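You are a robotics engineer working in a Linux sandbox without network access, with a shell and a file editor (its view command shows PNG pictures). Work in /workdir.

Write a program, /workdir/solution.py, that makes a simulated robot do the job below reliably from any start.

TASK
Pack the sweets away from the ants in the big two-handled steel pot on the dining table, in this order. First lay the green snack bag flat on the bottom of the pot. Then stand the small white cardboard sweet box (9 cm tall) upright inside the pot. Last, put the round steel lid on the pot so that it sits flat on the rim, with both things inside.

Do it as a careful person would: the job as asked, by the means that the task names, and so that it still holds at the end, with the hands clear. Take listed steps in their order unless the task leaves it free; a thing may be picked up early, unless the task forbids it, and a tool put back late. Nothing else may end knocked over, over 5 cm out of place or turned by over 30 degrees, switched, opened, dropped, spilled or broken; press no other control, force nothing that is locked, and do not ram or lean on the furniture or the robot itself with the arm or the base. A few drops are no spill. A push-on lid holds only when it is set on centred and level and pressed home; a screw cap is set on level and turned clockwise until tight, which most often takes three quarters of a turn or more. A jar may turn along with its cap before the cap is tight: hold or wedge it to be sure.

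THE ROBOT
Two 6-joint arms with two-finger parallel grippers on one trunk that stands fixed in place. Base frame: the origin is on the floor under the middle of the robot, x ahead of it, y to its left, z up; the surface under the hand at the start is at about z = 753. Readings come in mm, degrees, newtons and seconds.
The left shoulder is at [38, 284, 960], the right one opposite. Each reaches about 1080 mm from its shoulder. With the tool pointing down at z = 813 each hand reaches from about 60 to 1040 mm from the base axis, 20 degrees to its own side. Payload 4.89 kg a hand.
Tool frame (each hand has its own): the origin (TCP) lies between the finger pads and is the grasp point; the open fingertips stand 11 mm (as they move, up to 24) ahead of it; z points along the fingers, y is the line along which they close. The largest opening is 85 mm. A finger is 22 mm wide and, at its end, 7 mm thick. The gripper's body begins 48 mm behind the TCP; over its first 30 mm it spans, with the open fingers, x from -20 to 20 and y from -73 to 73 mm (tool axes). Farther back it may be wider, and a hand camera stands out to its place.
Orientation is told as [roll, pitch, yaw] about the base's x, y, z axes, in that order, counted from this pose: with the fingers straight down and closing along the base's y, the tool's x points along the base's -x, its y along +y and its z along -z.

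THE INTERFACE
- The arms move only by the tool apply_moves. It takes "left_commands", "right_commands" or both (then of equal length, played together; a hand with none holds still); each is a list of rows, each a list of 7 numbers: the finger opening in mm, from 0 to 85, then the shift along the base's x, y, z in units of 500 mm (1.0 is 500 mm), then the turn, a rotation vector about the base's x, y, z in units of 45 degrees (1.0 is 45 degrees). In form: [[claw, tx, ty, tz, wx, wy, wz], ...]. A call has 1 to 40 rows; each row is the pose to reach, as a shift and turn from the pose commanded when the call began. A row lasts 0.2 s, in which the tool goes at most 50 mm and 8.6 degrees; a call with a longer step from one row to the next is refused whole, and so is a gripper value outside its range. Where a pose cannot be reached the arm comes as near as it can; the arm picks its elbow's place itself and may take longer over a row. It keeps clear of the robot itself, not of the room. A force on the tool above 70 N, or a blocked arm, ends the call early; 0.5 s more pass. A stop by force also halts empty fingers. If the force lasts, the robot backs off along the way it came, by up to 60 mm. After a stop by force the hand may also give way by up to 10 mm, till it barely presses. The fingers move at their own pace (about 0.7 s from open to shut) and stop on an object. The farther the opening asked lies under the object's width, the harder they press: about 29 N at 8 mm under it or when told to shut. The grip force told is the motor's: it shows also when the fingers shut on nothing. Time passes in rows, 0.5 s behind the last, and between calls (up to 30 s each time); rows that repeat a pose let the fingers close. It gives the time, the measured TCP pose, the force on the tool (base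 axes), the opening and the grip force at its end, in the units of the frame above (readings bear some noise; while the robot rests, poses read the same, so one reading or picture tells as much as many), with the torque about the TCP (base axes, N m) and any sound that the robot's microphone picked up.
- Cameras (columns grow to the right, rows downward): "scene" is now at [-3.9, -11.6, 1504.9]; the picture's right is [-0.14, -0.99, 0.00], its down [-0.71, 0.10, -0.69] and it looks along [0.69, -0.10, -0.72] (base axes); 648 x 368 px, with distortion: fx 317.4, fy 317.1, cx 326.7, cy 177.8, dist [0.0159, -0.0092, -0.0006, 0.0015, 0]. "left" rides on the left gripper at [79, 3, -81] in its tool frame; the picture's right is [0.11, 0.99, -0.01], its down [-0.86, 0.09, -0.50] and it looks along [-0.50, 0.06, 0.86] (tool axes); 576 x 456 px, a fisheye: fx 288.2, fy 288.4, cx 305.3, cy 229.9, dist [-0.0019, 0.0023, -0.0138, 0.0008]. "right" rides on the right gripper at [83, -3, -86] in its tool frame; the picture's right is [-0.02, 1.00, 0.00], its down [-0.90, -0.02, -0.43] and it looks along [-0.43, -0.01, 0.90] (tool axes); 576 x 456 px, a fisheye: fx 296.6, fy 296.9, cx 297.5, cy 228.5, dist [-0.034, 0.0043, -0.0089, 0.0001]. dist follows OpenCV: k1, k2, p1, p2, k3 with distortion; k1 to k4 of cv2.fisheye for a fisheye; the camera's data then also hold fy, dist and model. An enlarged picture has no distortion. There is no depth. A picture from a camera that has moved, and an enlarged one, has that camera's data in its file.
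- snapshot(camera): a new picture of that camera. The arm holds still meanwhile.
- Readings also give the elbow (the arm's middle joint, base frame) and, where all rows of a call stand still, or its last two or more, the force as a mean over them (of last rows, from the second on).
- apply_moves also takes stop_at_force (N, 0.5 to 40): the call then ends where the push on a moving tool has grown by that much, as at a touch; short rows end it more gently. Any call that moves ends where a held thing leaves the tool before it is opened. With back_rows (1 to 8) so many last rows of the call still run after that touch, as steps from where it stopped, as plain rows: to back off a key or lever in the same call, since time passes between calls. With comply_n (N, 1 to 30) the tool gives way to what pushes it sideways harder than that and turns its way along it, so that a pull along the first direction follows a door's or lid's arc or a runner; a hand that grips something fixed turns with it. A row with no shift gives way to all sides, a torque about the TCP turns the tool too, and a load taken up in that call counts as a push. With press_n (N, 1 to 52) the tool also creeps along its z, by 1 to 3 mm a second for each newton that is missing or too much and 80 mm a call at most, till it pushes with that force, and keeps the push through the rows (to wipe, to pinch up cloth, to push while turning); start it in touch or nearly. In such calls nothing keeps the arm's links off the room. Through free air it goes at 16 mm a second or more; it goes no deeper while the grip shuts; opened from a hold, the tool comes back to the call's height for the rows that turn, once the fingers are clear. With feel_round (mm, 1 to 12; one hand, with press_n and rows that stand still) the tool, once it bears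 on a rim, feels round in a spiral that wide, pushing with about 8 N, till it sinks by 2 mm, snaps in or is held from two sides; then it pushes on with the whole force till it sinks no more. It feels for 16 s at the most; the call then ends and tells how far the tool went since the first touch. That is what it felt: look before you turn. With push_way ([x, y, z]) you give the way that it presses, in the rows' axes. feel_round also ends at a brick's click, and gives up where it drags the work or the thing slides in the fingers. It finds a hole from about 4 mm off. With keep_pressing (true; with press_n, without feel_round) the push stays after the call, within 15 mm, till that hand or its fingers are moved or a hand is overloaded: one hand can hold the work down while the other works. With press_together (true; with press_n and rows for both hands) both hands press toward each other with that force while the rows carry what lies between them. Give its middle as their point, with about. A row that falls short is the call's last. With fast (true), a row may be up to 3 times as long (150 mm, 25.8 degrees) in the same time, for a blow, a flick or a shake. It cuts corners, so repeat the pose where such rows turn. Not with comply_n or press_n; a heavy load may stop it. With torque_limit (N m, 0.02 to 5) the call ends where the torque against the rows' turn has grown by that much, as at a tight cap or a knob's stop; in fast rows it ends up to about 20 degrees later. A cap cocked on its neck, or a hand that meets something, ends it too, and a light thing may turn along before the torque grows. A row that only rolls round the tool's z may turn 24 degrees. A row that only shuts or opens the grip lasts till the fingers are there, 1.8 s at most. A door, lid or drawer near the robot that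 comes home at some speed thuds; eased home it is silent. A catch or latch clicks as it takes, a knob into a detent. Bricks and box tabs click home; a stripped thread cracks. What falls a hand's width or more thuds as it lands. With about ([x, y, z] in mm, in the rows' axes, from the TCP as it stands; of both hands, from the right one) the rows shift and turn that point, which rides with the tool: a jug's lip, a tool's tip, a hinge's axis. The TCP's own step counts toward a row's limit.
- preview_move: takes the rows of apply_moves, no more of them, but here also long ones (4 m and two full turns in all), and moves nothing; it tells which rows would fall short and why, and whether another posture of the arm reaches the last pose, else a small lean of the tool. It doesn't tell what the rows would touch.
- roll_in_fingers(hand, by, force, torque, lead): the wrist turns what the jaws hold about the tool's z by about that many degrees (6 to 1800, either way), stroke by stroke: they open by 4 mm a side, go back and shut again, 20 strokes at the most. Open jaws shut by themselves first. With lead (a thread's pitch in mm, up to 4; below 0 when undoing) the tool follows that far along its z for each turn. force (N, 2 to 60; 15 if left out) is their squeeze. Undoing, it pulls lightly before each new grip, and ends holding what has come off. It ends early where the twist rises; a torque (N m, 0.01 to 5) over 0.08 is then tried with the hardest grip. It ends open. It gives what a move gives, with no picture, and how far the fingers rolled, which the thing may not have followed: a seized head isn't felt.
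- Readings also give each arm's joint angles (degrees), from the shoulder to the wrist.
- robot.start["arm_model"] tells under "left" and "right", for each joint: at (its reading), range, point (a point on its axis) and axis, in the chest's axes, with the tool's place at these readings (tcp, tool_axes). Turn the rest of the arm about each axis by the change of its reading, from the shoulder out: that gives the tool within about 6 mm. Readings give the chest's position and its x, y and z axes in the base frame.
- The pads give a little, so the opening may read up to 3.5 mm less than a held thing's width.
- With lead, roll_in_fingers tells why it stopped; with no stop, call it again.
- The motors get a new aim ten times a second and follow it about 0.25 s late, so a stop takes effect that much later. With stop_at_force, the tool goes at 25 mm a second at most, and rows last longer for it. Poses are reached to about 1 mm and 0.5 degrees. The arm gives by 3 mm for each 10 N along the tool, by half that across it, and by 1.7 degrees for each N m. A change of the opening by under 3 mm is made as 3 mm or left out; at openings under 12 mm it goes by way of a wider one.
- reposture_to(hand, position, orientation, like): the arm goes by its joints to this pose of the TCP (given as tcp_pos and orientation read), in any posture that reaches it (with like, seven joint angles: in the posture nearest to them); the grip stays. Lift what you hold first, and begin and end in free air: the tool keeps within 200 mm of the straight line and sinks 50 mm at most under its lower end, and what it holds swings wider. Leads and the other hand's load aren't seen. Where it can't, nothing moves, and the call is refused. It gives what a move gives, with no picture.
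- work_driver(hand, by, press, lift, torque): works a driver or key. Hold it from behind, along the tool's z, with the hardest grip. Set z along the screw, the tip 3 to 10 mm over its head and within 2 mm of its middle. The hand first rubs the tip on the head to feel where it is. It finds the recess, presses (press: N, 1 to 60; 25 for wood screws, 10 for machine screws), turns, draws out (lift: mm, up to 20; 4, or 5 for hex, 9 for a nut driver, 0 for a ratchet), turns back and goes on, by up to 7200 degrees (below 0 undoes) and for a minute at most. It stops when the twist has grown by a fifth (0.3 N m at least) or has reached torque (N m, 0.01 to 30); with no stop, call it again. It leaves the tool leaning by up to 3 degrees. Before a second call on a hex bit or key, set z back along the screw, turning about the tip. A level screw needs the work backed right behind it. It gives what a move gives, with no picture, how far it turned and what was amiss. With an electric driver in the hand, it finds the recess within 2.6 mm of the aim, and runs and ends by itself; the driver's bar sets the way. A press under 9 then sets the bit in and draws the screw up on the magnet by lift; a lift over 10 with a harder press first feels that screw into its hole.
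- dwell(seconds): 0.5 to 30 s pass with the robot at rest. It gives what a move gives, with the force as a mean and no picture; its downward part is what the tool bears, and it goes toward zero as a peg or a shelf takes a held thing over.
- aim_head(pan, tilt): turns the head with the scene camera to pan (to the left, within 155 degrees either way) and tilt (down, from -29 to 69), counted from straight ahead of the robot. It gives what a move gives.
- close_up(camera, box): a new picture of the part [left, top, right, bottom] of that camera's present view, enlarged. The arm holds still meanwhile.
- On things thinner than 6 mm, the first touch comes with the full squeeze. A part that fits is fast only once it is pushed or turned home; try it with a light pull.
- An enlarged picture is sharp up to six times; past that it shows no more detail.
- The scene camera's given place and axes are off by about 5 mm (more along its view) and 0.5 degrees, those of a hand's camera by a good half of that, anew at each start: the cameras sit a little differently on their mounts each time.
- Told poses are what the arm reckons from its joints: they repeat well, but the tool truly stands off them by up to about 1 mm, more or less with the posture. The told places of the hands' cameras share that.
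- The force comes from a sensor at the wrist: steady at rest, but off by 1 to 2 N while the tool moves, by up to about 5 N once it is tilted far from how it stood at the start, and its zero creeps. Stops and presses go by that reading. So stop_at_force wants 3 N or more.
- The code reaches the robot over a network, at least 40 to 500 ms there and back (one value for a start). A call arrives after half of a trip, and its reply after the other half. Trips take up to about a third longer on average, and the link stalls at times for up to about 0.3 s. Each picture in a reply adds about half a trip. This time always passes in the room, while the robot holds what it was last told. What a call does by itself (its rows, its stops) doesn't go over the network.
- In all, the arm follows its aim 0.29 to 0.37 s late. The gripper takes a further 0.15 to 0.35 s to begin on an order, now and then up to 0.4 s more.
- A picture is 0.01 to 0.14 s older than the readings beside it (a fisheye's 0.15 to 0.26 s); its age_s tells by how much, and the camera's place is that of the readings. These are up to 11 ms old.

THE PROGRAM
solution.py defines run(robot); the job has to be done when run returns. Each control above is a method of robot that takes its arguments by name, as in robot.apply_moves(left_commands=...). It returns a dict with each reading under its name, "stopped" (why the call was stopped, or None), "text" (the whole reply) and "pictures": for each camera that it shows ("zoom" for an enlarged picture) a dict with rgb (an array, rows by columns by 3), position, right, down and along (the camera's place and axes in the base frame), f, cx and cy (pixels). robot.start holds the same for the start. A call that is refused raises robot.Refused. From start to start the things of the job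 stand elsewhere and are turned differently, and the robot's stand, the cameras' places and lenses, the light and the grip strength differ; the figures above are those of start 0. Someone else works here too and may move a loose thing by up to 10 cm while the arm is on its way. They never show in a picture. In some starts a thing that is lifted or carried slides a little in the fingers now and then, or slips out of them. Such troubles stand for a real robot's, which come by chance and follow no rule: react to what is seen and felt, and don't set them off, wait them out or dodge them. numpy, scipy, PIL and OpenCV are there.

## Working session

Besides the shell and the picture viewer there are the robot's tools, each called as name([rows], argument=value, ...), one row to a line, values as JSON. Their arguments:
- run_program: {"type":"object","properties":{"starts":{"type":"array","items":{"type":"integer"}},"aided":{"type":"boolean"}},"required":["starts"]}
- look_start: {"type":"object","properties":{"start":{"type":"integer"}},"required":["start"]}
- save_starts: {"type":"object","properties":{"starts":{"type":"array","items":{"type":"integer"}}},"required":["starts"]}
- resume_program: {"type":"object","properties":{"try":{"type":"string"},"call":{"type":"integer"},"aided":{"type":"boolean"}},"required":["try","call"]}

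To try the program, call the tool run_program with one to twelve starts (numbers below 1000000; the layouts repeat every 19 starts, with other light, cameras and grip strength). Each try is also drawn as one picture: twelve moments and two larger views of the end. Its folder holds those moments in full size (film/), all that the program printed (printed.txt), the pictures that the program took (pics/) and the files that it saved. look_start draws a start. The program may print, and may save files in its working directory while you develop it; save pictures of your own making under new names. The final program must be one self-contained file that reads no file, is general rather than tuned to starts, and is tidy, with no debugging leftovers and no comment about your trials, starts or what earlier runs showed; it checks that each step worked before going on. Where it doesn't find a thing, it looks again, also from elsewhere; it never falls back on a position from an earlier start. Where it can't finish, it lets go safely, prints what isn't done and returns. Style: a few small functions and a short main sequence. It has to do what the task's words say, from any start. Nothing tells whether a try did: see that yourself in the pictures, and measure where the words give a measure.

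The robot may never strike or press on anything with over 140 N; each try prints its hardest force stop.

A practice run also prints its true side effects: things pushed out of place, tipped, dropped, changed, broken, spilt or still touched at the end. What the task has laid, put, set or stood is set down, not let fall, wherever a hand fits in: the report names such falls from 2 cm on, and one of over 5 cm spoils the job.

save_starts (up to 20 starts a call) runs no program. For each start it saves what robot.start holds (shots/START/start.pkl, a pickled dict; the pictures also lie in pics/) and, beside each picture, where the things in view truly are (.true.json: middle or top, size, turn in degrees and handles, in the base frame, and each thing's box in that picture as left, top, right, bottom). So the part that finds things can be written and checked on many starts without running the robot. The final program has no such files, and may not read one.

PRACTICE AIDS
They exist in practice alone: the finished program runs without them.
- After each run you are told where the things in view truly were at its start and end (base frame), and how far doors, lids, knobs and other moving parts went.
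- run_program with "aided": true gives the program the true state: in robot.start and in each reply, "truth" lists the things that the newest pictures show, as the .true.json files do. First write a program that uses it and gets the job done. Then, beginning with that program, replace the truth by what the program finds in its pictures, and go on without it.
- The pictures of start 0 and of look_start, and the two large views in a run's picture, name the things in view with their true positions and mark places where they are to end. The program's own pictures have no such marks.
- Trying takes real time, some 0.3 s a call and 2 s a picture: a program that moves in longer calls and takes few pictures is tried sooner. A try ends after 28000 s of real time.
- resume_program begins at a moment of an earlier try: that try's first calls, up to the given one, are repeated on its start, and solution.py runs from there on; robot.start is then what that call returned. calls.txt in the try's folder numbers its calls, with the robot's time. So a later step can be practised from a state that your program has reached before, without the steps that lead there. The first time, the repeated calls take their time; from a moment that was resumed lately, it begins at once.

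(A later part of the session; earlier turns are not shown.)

run_program(starts=[38,39,40,41,42,43,44,45], aided=true)

```text
start 38: the program crashed; ended at 30 s after 10 calls; force stops 0; side effects: none; picture: runs/015_start38/film.png
truly, at the start (base frame, mm): coconut candy bag middle [526.0, -121.0, 767.0]; sweet box middle [564.0, -243.0, 798.0], turned -96.0 degrees; pot lid middle [572.0, 138.0, 774.0], turned 72.0 degrees; stock pot middle [852.0, -3.0, 828.0], turned 73.0 degrees; vitamin tub middle [742.0, -351.0, 931.0], turned 133.0 degrees; tea box middle [492.0, -390.0, 795.0], turned 57.0 degrees; milk powder tin middle [746.0, -354.0, 831.0], turned 132.0 degrees; small glass middle [483.0, -463.0, 796.0], turned 76.0 degrees
truly, at the end (base frame, mm): coconut candy bag middle [856.0, -310.0, 783.0]; stock pot top [852.0, -3.0, 758.0], turned 73.0 degrees; sweet box middle [564.0, -243.0, 798.0], turned -96.0 degrees; pot lid middle [572.0, 138.0, 774.0], turned 72.0 degrees; stock pot middle [852.0, -3.0, 828.0], turned 73.0 degrees; tea glass middle [793.0, -218.0, 808.0], turned 101.0 degrees; vitamin tub middle [742.0, -351.0, 931.0], turned 133.0 degrees; milk powder tin middle [746.0, -354.0, 831.0], turned 132.0 degrees
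Traceback (most recent call last):
  File "solution.py", line 922, in run
    arm.travel(over, over[2], step=30); snap()
    ~~~~~~~~~~^^^^^^^^^^^^^^^^^^^^^^^^
  File "solution.py", line 512, in travel
    self.move(*over, goal, **options)
    ~~~~~~~~~^^^^^^^^^^^^^^^^^^^^^^^^
  File "solution.py", line 507, in move
    require(self.glide(*goals, **options), f'the {self.name} hand met something on its way')
            ~~~~~~~~~~^^^^^^^^^^^^^^^^^^^
  File "solution.py", line 504, in glide
    return self.play(path, [self.width if width is None else width] * len(path), **options)
           ~~~~~~~~~^^^^^^^^^^^^^^^^^^^^^^^^^^^^^^^^^^^^^^^^^^^^^^^^^^^^^^^^^^^^^^^^^^^^^^^
  File "solution.py", line 489, in play
    raise Trouble('the load slipped out of the fingers')
<run_path>.Trouble: the load slipped out of the fingers

start 39: the program ran to its end; ended at 49 s after 19 calls; force stops 0; side effects: none; picture: runs/015_start39/film.png
truly, at the start (base frame, mm): coconut candy bag middle [521.0, -56.0, 770.0]; sweet box middle [508.0, -229.0, 798.0], turned 106.0 degrees; pot lid middle [558.0, 191.0, 778.0], turned 83.0 degrees; stock pot middle [827.0, 100.0, 831.0], turned 105.0 degrees; vitamin tub middle [672.0, -245.0, 933.0], turned 105.0 degrees; milk powder tin middle [673.0, -250.0, 835.0], turned 105.0 degrees; tea glass middle [760.0, -123.0, 811.0], turned 82.0 degrees; tea box middle [507.0, -334.0, 796.0], turned 103.0 degrees
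truly, at the end (base frame, mm): coconut candy bag middle [850.0, 94.0, 776.0]; stock pot top [827.0, 100.0, 761.0], turned 105.0 degrees; sweet box middle [508.0, -229.0, 798.0], turned 106.0 degrees; pot lid middle [558.0, 191.0, 778.0], turned 83.0 degrees; stock pot middle [827.0, 100.0, 831.0], turned 105.0 degrees; tea glass middle [760.0, -123.0, 811.0], turned 82.0 degrees; vitamin tub middle [672.0, -245.0, 933.0], turned 105.0 degrees; tea box middle [507.0, -334.0, 796.0], turned 103.0 degrees; milk powder tin middle [673.0, -250.0, 835.0], turned 105.0 degrees; small glass middle [565.0, -402.0, 799.0], turned 53.0 degrees; omelette plate middle [927.0, -245.0, 769.0], turned 95.0 degrees; rice tub middle [1202.0, 157.0, 806.0], turned 104.0 degrees

start 40: the program ran to its end; ended at 53 s after 19 calls; force stops 0; side effects: none; picture: runs/015_start40/film.png
truly, at the start (base frame, mm): coconut candy bag middle [518.0, -111.0, 760.0]; sweet box middle [598.0, -200.0, 791.0], turned 27.0 degrees; pot lid middle [542.0, 142.0, 768.0], turned 111.0 degrees; stock pot middle [826.0, 51.0, 821.0], turned 108.0 degrees; vitamin tub middle [741.0, -358.0, 922.0], turned 49.0 degrees; tea glass middle [726.0, -195.0, 801.0], turned 108.0 degrees; tea box middle [497.0, -385.0, 789.0], turned 78.0 degrees; milk powder tin middle [738.0, -362.0, 824.0], turned 48.0 degrees
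truly, at the end (base frame, mm): coconut candy bag middle [838.0, 56.0, 765.0]; stock pot top [826.0, 51.0, 751.0], turned 108.0 degrees; sweet box middle [598.0, -200.0, 791.0], turned 27.0 degrees; pot lid middle [542.0, 142.0, 768.0], turned 111.0 degrees; stock pot middle [826.0, 51.0, 821.0], turned 108.0 degrees; tea glass middle [726.0, -195.0, 801.0], turned 108.0 degrees; small glass middle [502.0, -455.0, 789.0], turned 81.0 degrees; tea box middle [497.0, -385.0, 789.0], turned 78.0 degrees; vitamin tub middle [741.0, -358.0, 922.0], turned 49.0 degrees; omelette plate middle [889.0, -293.0, 760.0], turned 92.0 degrees; rice tub middle [1204.0, 87.0, 800.0], turned 103.0 degrees

start 41: the program ran to its end; ended at 53 s after 19 calls; force stops 0; side effects: none; picture: runs/015_start41/film.png
truly, at the start (base frame, mm): coconut candy bag middle [479.0, -9.0, 770.0]; sweet box middle [458.0, -116.0, 799.0], turned 163.0 degrees; pot lid middle [507.0, 264.0, 778.0], turned 95.0 degrees; stock pot middle [781.0, 158.0, 831.0], turned 99.0 degrees; vitamin tub middle [638.0, -179.0, 928.0], turned 145.0 degrees; milk powder tin middle [642.0, -182.0, 833.0], turned 144.0 degrees; tea box middle [471.0, -284.0, 796.0], turned 112.0 degrees; small glass middle [477.0, -353.0, 799.0], turned 83.0 degrees; tea glass middle [739.0, -69.0, 811.0], turned 82.0 degrees
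truly, at the end (base frame, mm): coconut candy bag middle [798.0, 155.0, 776.0]; stock pot top [781.0, 158.0, 761.0], turned 99.0 degrees; sweet box middle [458.0, -116.0, 799.0], turned 163.0 degrees; pot lid middle [507.0, 264.0, 778.0], turned 95.0 degrees; stock pot middle [781.0, 158.0, 831.0], turned 99.0 degrees; tea glass middle [739.0, -69.0, 811.0], turned 82.0 degrees; vitamin tub middle [638.0, -179.0, 928.0], turned 145.0 degrees; milk powder tin middle [642.0, -182.0, 833.0], turned 144.0 degrees; small glass middle [477.0, -353.0, 799.0], turned 83.0 degrees; rice tub middle [1157.0, 216.0, 809.0], turned 105.0 degrees; tea box middle [471.0, -284.0, 796.0], turned 112.0 degrees; omelette plate middle [889.0, -191.0, 769.0], turned 96.0 degrees

start 42: the program ran to its end; ended at 50 s after 19 calls; force stops 0; side effects: none; picture: runs/015_start42/film.png
truly, at the start (base frame, mm): coconut candy bag middle [577.0, -40.0, 757.0]; sweet box middle [564.0, -182.0, 785.0], turned 115.0 degrees; pot lid middle [587.0, 220.0, 765.0], turned 94.0 degrees; stock pot middle [871.0, 129.0, 818.0], turned 104.0 degrees; vitamin tub middle [722.0, -255.0, 918.0], turned 85.0 degrees; milk powder tin middle [722.0, -260.0, 820.0], turned 85.0 degrees; tea box middle [570.0, -316.0, 783.0], turned 104.0 degrees; small glass middle [578.0, -384.0, 786.0], turned 84.0 degrees; tea glass middle [873.0, -109.0, 798.0], turned 108.0 degrees
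truly, at the end (base frame, mm): coconut candy bag middle [884.0, 127.0, 764.0]; stock pot top [871.0, 129.0, 748.0], turned 104.0 degrees; sweet box middle [564.0, -182.0, 785.0], turned 115.0 degrees; pot lid middle [587.0, 220.0, 765.0], turned 94.0 degrees; stock pot middle [871.0, 129.0, 818.0], turned 104.0 degrees; tea glass middle [873.0, -109.0, 798.0], turned 108.0 degrees; vitamin tub middle [722.0, -255.0, 918.0], turned 85.0 degrees; rice tub middle [1252.0, 192.0, 796.0], turned 106.0 degrees; omelette plate middle [988.0, -218.0, 757.0], turned 97.0 degrees; small glass middle [578.0, -384.0, 786.0], turned 84.0 degrees

start 43: the program ran to its end; ended at 52 s after 19 calls; force stops 0; side effects: none; picture: runs/015_start43/film.png
truly, at the start (base frame, mm): coconut candy bag middle [566.0, -221.0, 767.0]; sweet box middle [581.0, -338.0, 796.0], turned -152.0 degrees; pot lid middle [634.0, 24.0, 775.0], turned 87.0 degrees; stock pot middle [889.0, -115.0, 828.0], turned 94.0 degrees; vitamin tub middle [747.0, -453.0, 933.0], turned 46.0 degrees; milk powder tin middle [743.0, -456.0, 832.0], turned 46.0 degrees; tea glass middle [852.0, -345.0, 808.0], turned 63.0 degrees; tea box middle [499.0, -487.0, 794.0], turned 76.0 degrees; small glass middle [494.0, -558.0, 796.0], turned 71.0 degrees; omelette plate middle [930.0, -482.0, 766.0], turned 85.0 degrees
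truly, at the end (base frame, mm): coconut candy bag middle [901.0, -97.0, 773.0]; stock pot top [889.0, -115.0, 758.0], turned 94.0 degrees; sweet box middle [581.0, -338.0, 796.0], turned -152.0 degrees; pot lid middle [634.0, 24.0, 775.0], turned 87.0 degrees; stock pot middle [889.0, -115.0, 828.0], turned 94.0 degrees; tea glass middle [852.0, -345.0, 808.0], turned 63.0 degrees; vitamin tub middle [747.0, -453.0, 933.0], turned 46.0 degrees; milk powder tin middle [743.0, -456.0, 832.0], turned 46.0 degrees; china spoon middle [1078.0, -403.0, 759.0], turned -42.0 degrees; rice tub middle [1275.0, -137.0, 806.0], turned 94.0 degrees; omelette plate middle [930.0, -482.0, 766.0], turned 85.0 degrees

start 44: the program ran to its end; ended at 50 s after 19 calls; force stops 0; side effects: none; picture: runs/015_start44/film.png
truly, at the start (base frame, mm): coconut candy bag middle [592.0, -93.0, 765.0]; sweet box middle [602.0, -301.0, 796.0], turned 155.0 degrees; pot lid middle [644.0, 152.0, 773.0], turned 108.0 degrees; stock pot middle [901.0, 41.0, 826.0], turned 74.0 degrees; vitamin tub middle [725.0, -321.0, 924.0], turned 88.0 degrees; tea box middle [556.0, -370.0, 794.0], turned 94.0 degrees; milk powder tin middle [724.0, -326.0, 828.0], turned 88.0 degrees; small glass middle [562.0, -436.0, 794.0], turned 78.0 degrees; tea glass middle [823.0, -242.0, 806.0], turned 114.0 degrees
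truly, at the end (base frame, mm): coconut candy bag middle [918.0, 34.0, 770.0]; stock pot top [901.0, 41.0, 756.0], turned 74.0 degrees; sweet box middle [602.0, -301.0, 796.0], turned 155.0 degrees; pot lid middle [644.0, 152.0, 773.0], turned 108.0 degrees; stock pot middle [901.0, 41.0, 826.0], turned 74.0 degrees; tea glass middle [823.0, -242.0, 806.0], turned 114.0 degrees; vitamin tub middle [725.0, -321.0, 924.0], turned 88.0 degrees; small glass middle [562.0, -436.0, 794.0], turned 78.0 degrees; tea box middle [556.0, -370.0, 794.0], turned 94.0 degrees; rice tub middle [1286.0, 76.0, 803.0], turned 101.0 degrees; milk powder tin middle [724.0, -326.0, 828.0], turned 88.0 degrees

start 45: the program ran to its end; ended at 50 s after 19 calls; force stops 0; side effects: none; picture: runs/015_start45/film.png
truly, at the start (base frame, mm): coconut candy bag middle [484.0, -205.0, 770.0]; sweet box middle [460.0, -342.0, 800.0], turned -74.0 degrees; pot lid middle [531.0, 47.0, 778.0], turned 79.0 degrees; stock pot middle [806.0, -58.0, 831.0], turned 98.0 degrees; vitamin tub middle [594.0, -426.0, 936.0], turned 138.0 degrees; milk powder tin middle [598.0, -429.0, 836.0], turned 138.0 degrees; tea box middle [450.0, -483.0, 798.0], turned 94.0 degrees; tea glass middle [761.0, -313.0, 811.0], turned 125.0 degrees; small glass middle [476.0, -548.0, 799.0], turned 107.0 degrees
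truly, at the end (base frame, mm): coconut candy bag middle [821.0, -49.0, 775.0]; stock pot top [806.0, -58.0, 761.0], turned 98.0 degrees; sweet box middle [460.0, -342.0, 800.0], turned -74.0 degrees; pot lid middle [531.0, 47.0, 778.0], turned 79.0 degrees; stock pot middle [806.0, -58.0, 831.0], turned 98.0 degrees; tea glass middle [761.0, -313.0, 811.0], turned 125.0 degrees; rice tub middle [1176.0, -29.0, 805.0], turned 101.0 degrees; vitamin tub middle [594.0, -426.0, 936.0], turned 138.0 degrees; omelette plate middle [879.0, -416.0, 770.0], turned 92.0 degrees
```

```bash
cd /workdir && ls && ls runs | tail -12 && for d in runs/015_start*; do echo == $d; cat $d/out.txt; done
```

```text
dev
pics
runs
shots
solution.py
src
start0
014_start43
014_start44
014_start45
014_start46
015_start38
015_start39
015_start40
015_start41
015_start42
015_start43
015_start44
015_start45
== runs/015_start38
== runs/015_start39
VAR 3 force [1.0, 0.4, 1.5] w 0.5 hang [-9. 26. 49.] short 1 top 32.0 off 24 [15. 21. 10. 25.]
== runs/015_start40
VAR 1 force [-0.1, -0.5, 1.5] w 0.3 hang [-12.  25.  46.] short 6 top 35.0 off 13 [30. 17. 14. 11.]
== runs/015_start41
VAR 2 force [0.6, 2.2, -0.3] w 0.0 hang [-8. -5. 55.] short 5 top 32.0 off 17 [32. 16.  4. 26.]
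== runs/015_start42
VAR 3 force [-1.6, 1.1, 1.5] w 0.3 hang [ 5.  5. 55.] short 2 top 34.0 off 13 [24. 16. 14. 26.]
== runs/015_start43
VAR 1 force [1.9, -0.4, 1.0] w 0.3 hang [-24.  27.  43.] short 3 top 35.0 off 22 [10. 24. 20.  1.]
== runs/015_start44
VAR 2 force [-1.6, -0.5, 0.2] w 0.4 hang [ 4. 27. 49.] short 4 top 28.0 off 18 [21. 20. 17. 17.]
== runs/015_start45
VAR 1 force [2.2, 3.1, 1.7] w 0.0 hang [-5. 21. 53.] short 3 top 37.0 off 17 [19. 14. 12. 10.]cat: runs/015_start38/out.txt: No such file or directory
```

```bash
cd /workdir && cat src/1_geom.py src/2_vision.py src/3_things.py
```

```text
"""Pack the snack bag and the sweet box into the stock pot, then put the lid on.

Lengths are in mm and angles in degrees, in the base frame. A pose is [x, y, z, roll, pitch, yaw].
"""
import contextlib
import itertools

import cv2
import numpy as np
from scipy.optimize import least_squares
from scipy.spatial.transform import Rotation

UP = np.array([0.0, 0.0, 1.0])
TOOL_DOWN = np.diag([-1.0, 1.0, -1.0])
HAND_CAMERA = np.array([81.0, 0.0, -84.0])
OPEN = 85

# Nominal sizes: the fits start from them and measure what matters.
TABLE_HEIGHT = 753.0
POT_RADIUS, POT_HEIGHT, POT_WALL, POT_FLOOR = 117.5, 150.0, 5.5, 5.0
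LID_RADIUS, KNOB_RADIUS, KNOB_MIDDLE, KNOB_TOP = 119.0, 16.0, 37.0, 43.0
BAG_LENGTH, BAG_WIDTH, SEAL_HEIGHT = 136.0, 109.0, 16.5
BOX_SIZE = np.array([48.0, 29.0, 87.0])

# Heights at which the empty and the loaded hand pass over what stands on the table.
CLEAR_HEIGHT, CARRY_HEIGHT = TABLE_HEIGHT + 255, TABLE_HEIGHT + 320


class Trouble(Exception):
    """A step did not work out."""


class Lost(Trouble):
    """A thing was searched for everywhere in vain."""


def require(condition, trouble):
    if not condition:
        raise Trouble(trouble)


# ---------------------------------------------------------------- geometry

def way(degrees):
    """Level unit vector(s) at the given bearing(s)."""
    a = np.radians(degrees)
    return np.stack([np.cos(a), np.sin(a), np.zeros_like(a)], -1)


def bearing(vector):
    return np.degrees(np.arctan2(vector[..., 1], vector[..., 0]))


def flat_length(vector):
    return np.hypot(vector[..., 0], vector[..., 1])


def unit(vector):
    return vector / (np.linalg.norm(vector, axis=-1, keepdims=True) + 1e-9)


def wrap(degrees):
    return (degrees + 180) % 360 - 180


def turn_of(angles):
    return Rotation.from_euler('xyz', angles, degrees=True)


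def turn_about(vector):
    return Rotation.from_rotvec(vector, degrees=True)


def angles_of(turn):
    return turn.as_euler('xyz', degrees=True)


def tool_axes(angles):
    return turn_of(angles).as_matrix() @ TOOL_DOWN


def pose_with(point, tool_point, angles):
    """The pose(s) that put a point of the tool frame at a point of the base frame."""
    angles = np.asarray(angles, float)
    return np.concatenate([point - tool_axes(angles) @ np.asarray(tool_point, float), angles], -1)


def placed(pose, tool_points):
    """Points of the tool frame in the base frame, for one pose or many."""
    return pose[..., None, :3] + np.asarray(tool_points, float) @ tool_axes(pose[..., 3:]).swapaxes(-1, -2)


def shifted(pose, by):
    return pose + np.r_[by, 0, 0, 0]


def chain(corners, step):
    """Points along a polyline."""
    corners = np.asarray(corners, float)
    return np.vstack([np.linspace(a, b, int(np.linalg.norm(b - a) / step) + 2) for a, b in zip(corners, corners[1:])])


def tip(width):
    """How far the fingertips stand ahead of the TCP at this opening."""
    return np.sqrt(57.5 ** 2 - (width / 2 - 5.5) ** 2) - 33.1


def hand_outline(width):
    """Points on the outside of fingers, body, plug and camera, in the tool frame."""
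    end, half = tip(width), width / 2
    knuckle = np.interp(width, [0, 30, 85], [60, 65, 69])
    finger = chain([(11, half + 7, end), (11, half + 13, end - 8), (14, half + 14, end - 38), (14, half + 31, end - 48),
                    (14, knuckle, -66 - width / 4), (28, 28, -107), (28, 28, -180)], 9)
    plug = chain([(-52, 15, -125), (-52, 15, -87), (-25, 15, -87)], 15)
    camera = chain([(40, 18, -112), (70, 18, -90), (95, 18, -81), (106, 18, -108)], 12)
    side = np.vstack([finger, finger * [-1, 1, 1], plug, camera])
    return np.vstack([side, side * [1, -1, 1]])


# ---------------------------------------------------------------- pictures

class View:
    """A picture with its camera. `error` is that camera's mounting error (shift, turn), as far as known."""

    def __init__(self, picture, error):
        self.camera, self.error = picture, error
        self.position = np.asarray(picture['position'], float)
        self.frame = np.array([picture['right'], picture['down'], picture['along']])
        rgb = cv2.GaussianBlur(np.asarray(picture['rgb'], np.float32) / 255, (0, 0), 0.8)
        self.lab = cv2.cvtColor(rgb, cv2.COLOR_RGB2Lab) * np.float32([0.7, 1, 1])
        high, low = rgb.max(-1) + 0.02, rgb.min(-1) + 0.02
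        green = np.clip(8 * (rgb[..., 1] - rgb[..., ::2].max(-1)) / high - 0.6, 0, 1)
        grey = np.clip(6 * low / high - 4, 0, 1)
        self.tints = np.dstack([green, grey * np.clip(3 * high - 0.9, 0, 1), grey, np.clip(2 - 5 * high, 0, 1)])
        self.free = np.zeros(high.shape, np.float32)
        self.free[3:-3, 3:-3] = 1
        if picture.get('model') == 'fisheye':
            rows, columns = np.indices(high.shape)
            self.free[np.hypot(columns - picture['cx'], rows - picture['cy']) > picture['f']] = 0

    def hide_hand(self, pose, width):
        """Leave out the part of the picture that the camera's own hand covers."""
        end, half = tip(width), width / 2
        pad = [(15, half - 4, end + 4), (15, half + 17, end + 4), (17, half - 4, end - 45), (17, half + 18, end - 45)]
        links = [(23, half - 4, end - 35), (23, half + 36, end - 40), (23, 72, -80), (23, 4, -80)]
        palm = [(22, 0, -48), (22, 45, -48), (40, 0, -85), (40, 45, -85)]
        for part, side in itertools.product((pad, links, palm), (1, -1)):
            corners = np.vstack([np.multiply(part, [x, side, 1]) for x in (1, -1)])
            cv2.fillConvexPoly(self.free, cv2.convexHull(self.project(placed(pose, corners)).astype(np.int32)), 0)

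    def project(self, points, error=None):
        error = self.error if error is None else error
        q = ((points - self.position) @ self.frame.T - error[:3]) @ turn_about(error[3:]).as_matrix()
        x, y, z = q[..., 0], q[..., 1], q[..., 2]
        c, k = self.camera, self.camera.get('dist')
        if c.get('model') == 'fisheye':
            r = np.hypot(x, y) + 1e-9
            angle = np.arctan2(r, z)
            scale = angle * np.polyval([*k[::-1], 1], np.minimum(angle, 1.2) ** 2) / r
            x, y = x * scale, y * scale
        else:
            x, y = (np.clip(v / np.maximum(z, 1), -1.8, 1.8) for v in (x, y))
            if k is not None:
                r2 = x * x + y * y
                scale = np.polyval([k[4], k[1], k[0], 1], np.minimum(r2, 2.2))
                x, y = (x * scale + 2 * k[2] * x * y + k[3] * (r2 + 2 * x * x),
                        y * scale + 2 * k[3] * x * y + k[2] * (r2 + 2 * y * y))
        return np.stack([c['f'] * x + c['cx'], c.get('fy', c['f']) * y + c['cy']], -1)

    def plan(self, grid):
        """What the picture shows on a level grid: edges (length = strength, angle doubled), tints, visibility."""
        pixels = self.project(grid)
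        lab = sample(self.lab, pixels)
        seen = cv2.erode(sample(self.free, pixels), np.ones((3, 3)))
        gx, gy = cv2.Sobel(lab, -1, 0, 1) / 4, cv2.Sobel(lab, -1, 1, 0) / 4
        xx, yy, xy = (gx * gx).sum(-1), (gy * gy).sum(-1), (gx * gy).sum(-1)
        edges = np.dstack([xx - yy, 2 * xy]) / (xx + yy + 12)[..., None]
        return np.dstack([edges, sample(self.tints, pixels)]) * seen[..., None], seen


GREEN, WHITE, GREY, DARK = np.eye(4)


def sample(image, pixels):
    return cv2.remap(image, pixels.astype(np.float32), None, cv2.INTER_LINEAR)


def level_grid(middle, span, cell):
    steps = np.arange(-int(span / cell), int(span / cell) + 1) * cell
    return middle + np.stack(np.meshgrid(steps, steps, [0], indexing='ij'), -1)[:, :, 0]


def overlay(views, grid):
    """The mean plan of several views: only what lies at the grid's height falls together in it."""
    plans, seen = zip(*(view.plan(grid) for view in views))
    return sum(plans) / np.maximum(sum(seen), 0.75 * len(views))[..., None]


def match(views, middle, span, shape, yaws=(0,), cell=2.5, extent=125, count=1):
    """The best places of a level shape near `middle`, as (score, point, yaw).

    shape(x, y) gives the signed distance from its outline and a list of (zone, wanted tints).
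    """
    plan = overlay(views, level_grid(middle, span + extent, cell))
    local = level_grid(0, extent, cell)
    scores = []
    for yaw in yaws:
        distance, zones = shape(local @ way(yaw), local @ way(yaw + 90))
        normal = 2 * np.arctan2(*np.gradient(distance)[::-1])
        line = np.exp(-(distance / cell) ** 2)
        tints = sum(zone[..., None] / zone.sum() * tint for zone, tint in zones)
        kernel = np.dstack([np.cos(normal) * line / line.sum(), np.sin(normal) * line / line.sum(), tints])
        scores.append(sum(cv2.matchTemplate(plan[..., i].astype(np.float32), kernel[..., i].astype(np.float32), cv2.TM_CCORR)
                          for i in range(6) if kernel[..., i].any()))
    best, which, found = np.max(scores, 0), np.argmax(scores, 0), []
    for _ in range(count):
        i, j = np.unravel_index(best.argmax(), best.shape)
        found.append((best[i, j], middle + cell * np.array([i - len(best) // 2, j - len(best) // 2, 0]), yaws[which[i, j]]))
        cv2.circle(best, (int(j), int(i)), int(40 / cell), -9, -1)
    return found


def find_edges(view, points, tangents, reach, light):
    """The strongest edge within `reach` across each point of an outline: pixel, normal per mm, strength, seen."""
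    pixels = view.project(points)
    normals = unit(view.project(points + tangents) - pixels)[:, ::-1] * [1, -1]
    scale = view.camera['f'] / np.linalg.norm(points - view.position, axis=1, keepdims=True)
    steps = np.linspace(-1, 1, 41)
    line = pixels[:, None] + (np.maximum(reach * scale, 1.5) * steps)[..., None] * normals[:, None]
    change = sample(view.lab, line + normals[:, None]) - sample(view.lab, line - normals[:, None])
    contrast = np.linalg.norm(change * [light, 1, 1], axis=-1)
    peaks = (contrast[:, 1:-1] >= contrast[:, :-2]) & (contrast[:, 1:-1] > contrast[:, 2:])
    best = (peaks * contrast[:, 1:-1] * (1 - 0.5 * steps[1:-1] ** 2)).argmax(1) + 1
    rows, seen = np.arange(len(points)), sample(view.free, line).min(1) > 0.9
    strength = np.clip((contrast[rows, best] - 1.5) / 4, 0, 1) * peaks.any(1) * seen
    return line[rows, best], normals / np.maximum(scale, 0.7), strength, seen


def fit(views, outline, guess, spread, reaches=(6, 3, 2), light=1.0, calibrate=False):
    """Fit outline(values, eye) -> (points, tangents) to the edges in the views; a zero tangent hides its point.

    Returns the values and the share of the visible outline that lies on edges. `light` weighs brightness against
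    colour. With `calibrate`, the mounting error of the views' camera is fitted too.
    """
    n = len(guess)
    prior = np.r_[guess, np.zeros(6 * calibrate)]
    spread = np.r_[spread, [3, 3, 3, 0.4, 0.4, 0.4] * calibrate]
    values = prior.copy()

    def misses(x):
        return np.concatenate([((view.project(outline(x[:n], view.position)[0], x[n:] if calibrate else None) - pixels)
                                * normals).sum(1) for view, (pixels, normals, _, _) in zip(views, edges)])

    def residuals(x):
        miss = misses(x)
        return np.r_[strength * miss / np.sqrt(1 + (2 * miss / reach) ** 2), (x - prior) / spread]

    for reach in reaches:
        edges = [find_edges(view, *outline(values[:n], view.position), reach, light) for view in views]
        shown = np.concatenate([outline(values[:n], view.position)[1].any(1) & edge[3] for view, edge in zip(views, edges)])
        strength = np.concatenate([edge[2] for edge in edges]) * shown
        values = least_squares(residuals, values, x_scale=spread, max_nfev=12).x
        if calibrate:
            views[0].error[:] = values[n:]
    return values[:n], (strength * (abs(misses(values)) < 1.5)).sum() / max(shown.sum(), 0.2 * len(shown))


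def standing_edges(views, middle, span):
    """The highest points near `middle` (on the table) at which all views show the same edge in the same colour."""
    ground = level_grid(middle, span, 2.5)
    tops = np.zeros(ground.shape[:2], np.float32)
    for height in range(36, 230, 4):
        grid = ground + height * UP
        edges = flat_length(np.mean([view.plan(grid)[0] for view in views], 0))
        scatter = np.linalg.norm(np.std([sample(view.lab, view.project(grid)) for view in views], 0), axis=-1)
        _, labels, stats, _ = cv2.connectedComponentsWithStats(np.uint8((edges > 0.7) & (scatter < 9)))
        tops[(labels > 0) & (stats[labels, cv2.CC_STAT_AREA] >= 10)] = height
    tops = cv2.dilate(tops, np.ones((2, 2)))[::2, ::2]
    return (ground[::2, ::2] + tops[..., None] * UP)[tops > 0]


# ---------------------------------------------------------------- the things
# Each see_...(views, near, span) searches within `span` of `near`, a point on the surface that the thing rests on.
# It returns the thing's fitted values, which begin with x, y, z, or None.

def circle(middle, radius, count=90):
    around = np.arange(count) * 360 / count
    return middle + radius * way(around), way(around + 90)


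def pot_outline(pot, eye=None):
    """pot: the middle of the rim and its radius."""
    return circle(pot[:3], pot[3])


def near_rim(pot, eye):
    points, tangents = pot_outline(pot)
    return points, tangents * ((points - pot[:3]) @ (eye - pot[:3]) > 0)[:, None]


def see_pot(views, near, span):
    def shape(x, y):
        distance = np.hypot(x, y) - POT_RADIUS + 1
        return distance, [(distance < -7, 0.3 * (GREY + GREEN))]

    score, middle, _ = match(views, near + POT_HEIGHT * UP, span, shape)[0]
    pot, support = fit(views, pot_outline, np.r_[middle, POT_RADIUS], [20, 20, 0.5, 2], light=0.2)
    return pot if score > 0.45 and support > 0.45 else None


def on_lid(lid, points):
    """lid: the middle of its underside, its radius and its roll and pitch."""
    return lid[:3] + turn_of([lid[4], lid[5], 0]).apply(points)


def lid_outline(lid, eye):
    edge, along = circle(np.zeros(3), lid[3])
    edge[:, 2] = 3 * (edge @ (eye - lid[:3]) < lid[3] ** 2)
    knob, around = circle(KNOB_TOP * UP, KNOB_RADIUS, 16)
    return on_lid(lid, np.vstack([edge, knob])), np.vstack([along, around])


def lid_shape(x, y):
    distance = np.hypot(x, y) - LID_RADIUS
    return distance, [(distance < -8, 0.3 * GREY)]


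def see_lid(views, near, span):
    _, middle, _ = match(views, near, span, lid_shape)[0]
    spread = [20, 20, 5, 1, 3, 3] if len(views) > 1 else [20, 20, 0.3, 1, 0.05, 0.05]
    lid, support = fit(views, lid_outline, np.r_[middle, LID_RADIUS, 0, 0], spread, (12, 8, 4, 2))
    _, knob = fit(views, lambda top, eye: circle(top, KNOB_RADIUS, 24), on_lid(lid, KNOB_TOP * UP), [2, 2, 2], (4, 2))
    return lid if support > 0.5 and knob > 0.55 else None


BAG_CORNERS = np.array([(1, 1), (-1, 1), (-1, -1), (1, -1)]) * [BAG_LENGTH / 2, BAG_WIDTH / 2]


def bag_sides(bag):
    """bag: its middle at the seals' height, its yaw and each corner's offset.

    Returns the sides' middles, their vectors from corner to corner and their outward normals; 1 and 3 are the seals.
    """
    corners = bag[:3] + turn_about(bag[3] * UP).apply(np.c_[BAG_CORNERS + bag[4:].reshape(4, 2), np.zeros(4)])
    sides = np.roll(corners, -1, 0) - corners
    return corners + sides / 2, sides, unit(np.cross(sides, UP))


def off_bag(bag, points):
    """How far the points lie outside the bag, seen from above."""
    middles, _, outward = bag_sides(bag)
    return (points @ outward.T - (middles * outward).sum(1)).max(-1)


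def bag_outline(bag, eye=None):
    middles, sides, outward = bag_sides(bag)
    along = np.linspace(-0.42, 0.42, 21)[:, None, None]
    waist = np.array([[1], [0], [1], [0]]) * ((6 - 18 * along ** 2) * outward + 2 * UP)
    return (middles + along * sides - waist).reshape(-1, 3), np.tile(unit(sides), (21, 1))


def see_bag(views, near, span):
    def shape(x, y):
        distance = np.maximum(abs(x) - BAG_LENGTH / 2, abs(y) - 49 - x * x / 800)
        inside = distance < -2
        return distance, [(inside & (x > -32) & (x < 56), GREEN), (inside & (x < -38), 0.4 * (WHITE - GREEN)),
                          ((distance > 3) & (distance < 15), -0.6 * GREEN)]

    score, middle, yaw = match(views, near + SEAL_HEIGHT * UP, span, shape, range(0, 360, 6), cell=4)[0]
    bag, support = fit(views, bag_outline, np.r_[middle, yaw, np.zeros(8)], [20, 20, 0.5, 10] + [3] * 8, (8, 5, 3))
    return bag if score > 1.25 and support > 0.35 else None


def box_turn(box):
    """box: its middle, its yaw, its three sizes, and the roll and pitch that tell on which face it rests."""
    return turn_of([box[7], box[8], box[3]])


def stands(box):
    return box is not None and box_turn(box).apply(UP)[2] > np.cos(np.radians(7))


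def box_outline(box, eye):
    turn, half = box_turn(box), box[4:7] / 2
    eye = turn.inv().apply(eye - box[:3])
    points, tangents = [], []
    for axis, a, b in itertools.product(range(3), (1, -1), (1, -1)):
        edge, along = np.roll([0, a, b], axis), np.eye(3)[axis]
        points.append((edge + np.linspace(-0.8, 0.8, (7, 5, 9)[axis])[:, None] * along) * half)
        tangents.append(np.tile(along * (edge * eye > half).any(), (len(points[-1]), 1)))
    return box[:3] + turn.apply(np.vstack(points)), turn.apply(np.vstack(tangents))


def foot_is_darker(views, box):
    """Whether the dark band that is printed low on the box's wide faces lies at this model's foot."""
    turn, darker = box_turn(box), 0
    for view, end in itertools.product(views, (1, -1)):
        facing = unit(turn.inv().apply(view.position - box[:3]))[1]
        strip = np.linspace([-0.3, 0.5, 0.4], [0.3, 0.5, 0.4], 9) * [1, np.sign(facing), end] * box[4:7]
        light = sample(view.lab, view.project(box[:3] + turn.apply(strip))[None])[..., 0].mean()
        darker += end * light * max(abs(facing) - 0.15, 0)
    return darker > 0


def see_box(views, near, span):
    def shape(x, y):
        distance = np.maximum(abs(x) - length / 2, abs(y) - width / 2)
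        return distance, [(distance < -2, 0.5 * WHITE + 0.2 * GREY), ((distance > 4) & (distance < 14), -0.5 * WHITE)]

    best, best_score = None, 1.65
    for roll, pitch in ((0, 0), (90, 0), (0, 90)):
        length, width, height = abs(turn_of([roll, pitch, 0]).apply(BOX_SIZE))
        for score, top, yaw in match(views, near + height * UP, span, shape, range(0, 180, 10), extent=65, count=2):
            guess = np.r_[top - height / 2 * UP, yaw, BOX_SIZE, roll, pitch]
            tilt = 1 if len(views) > 1 else 0.01
            box, support = fit(views, box_outline, guess, [10, 10, 1, 15, 1, 0.7, 2, tilt, tilt], (5, 3, 2))
            if support > 0.62 and score + support > best_score:
                box[3] += 180 * (roll != pitch and not foot_is_darker(views, box))
                best, best_score = box, score + support
    return best
```

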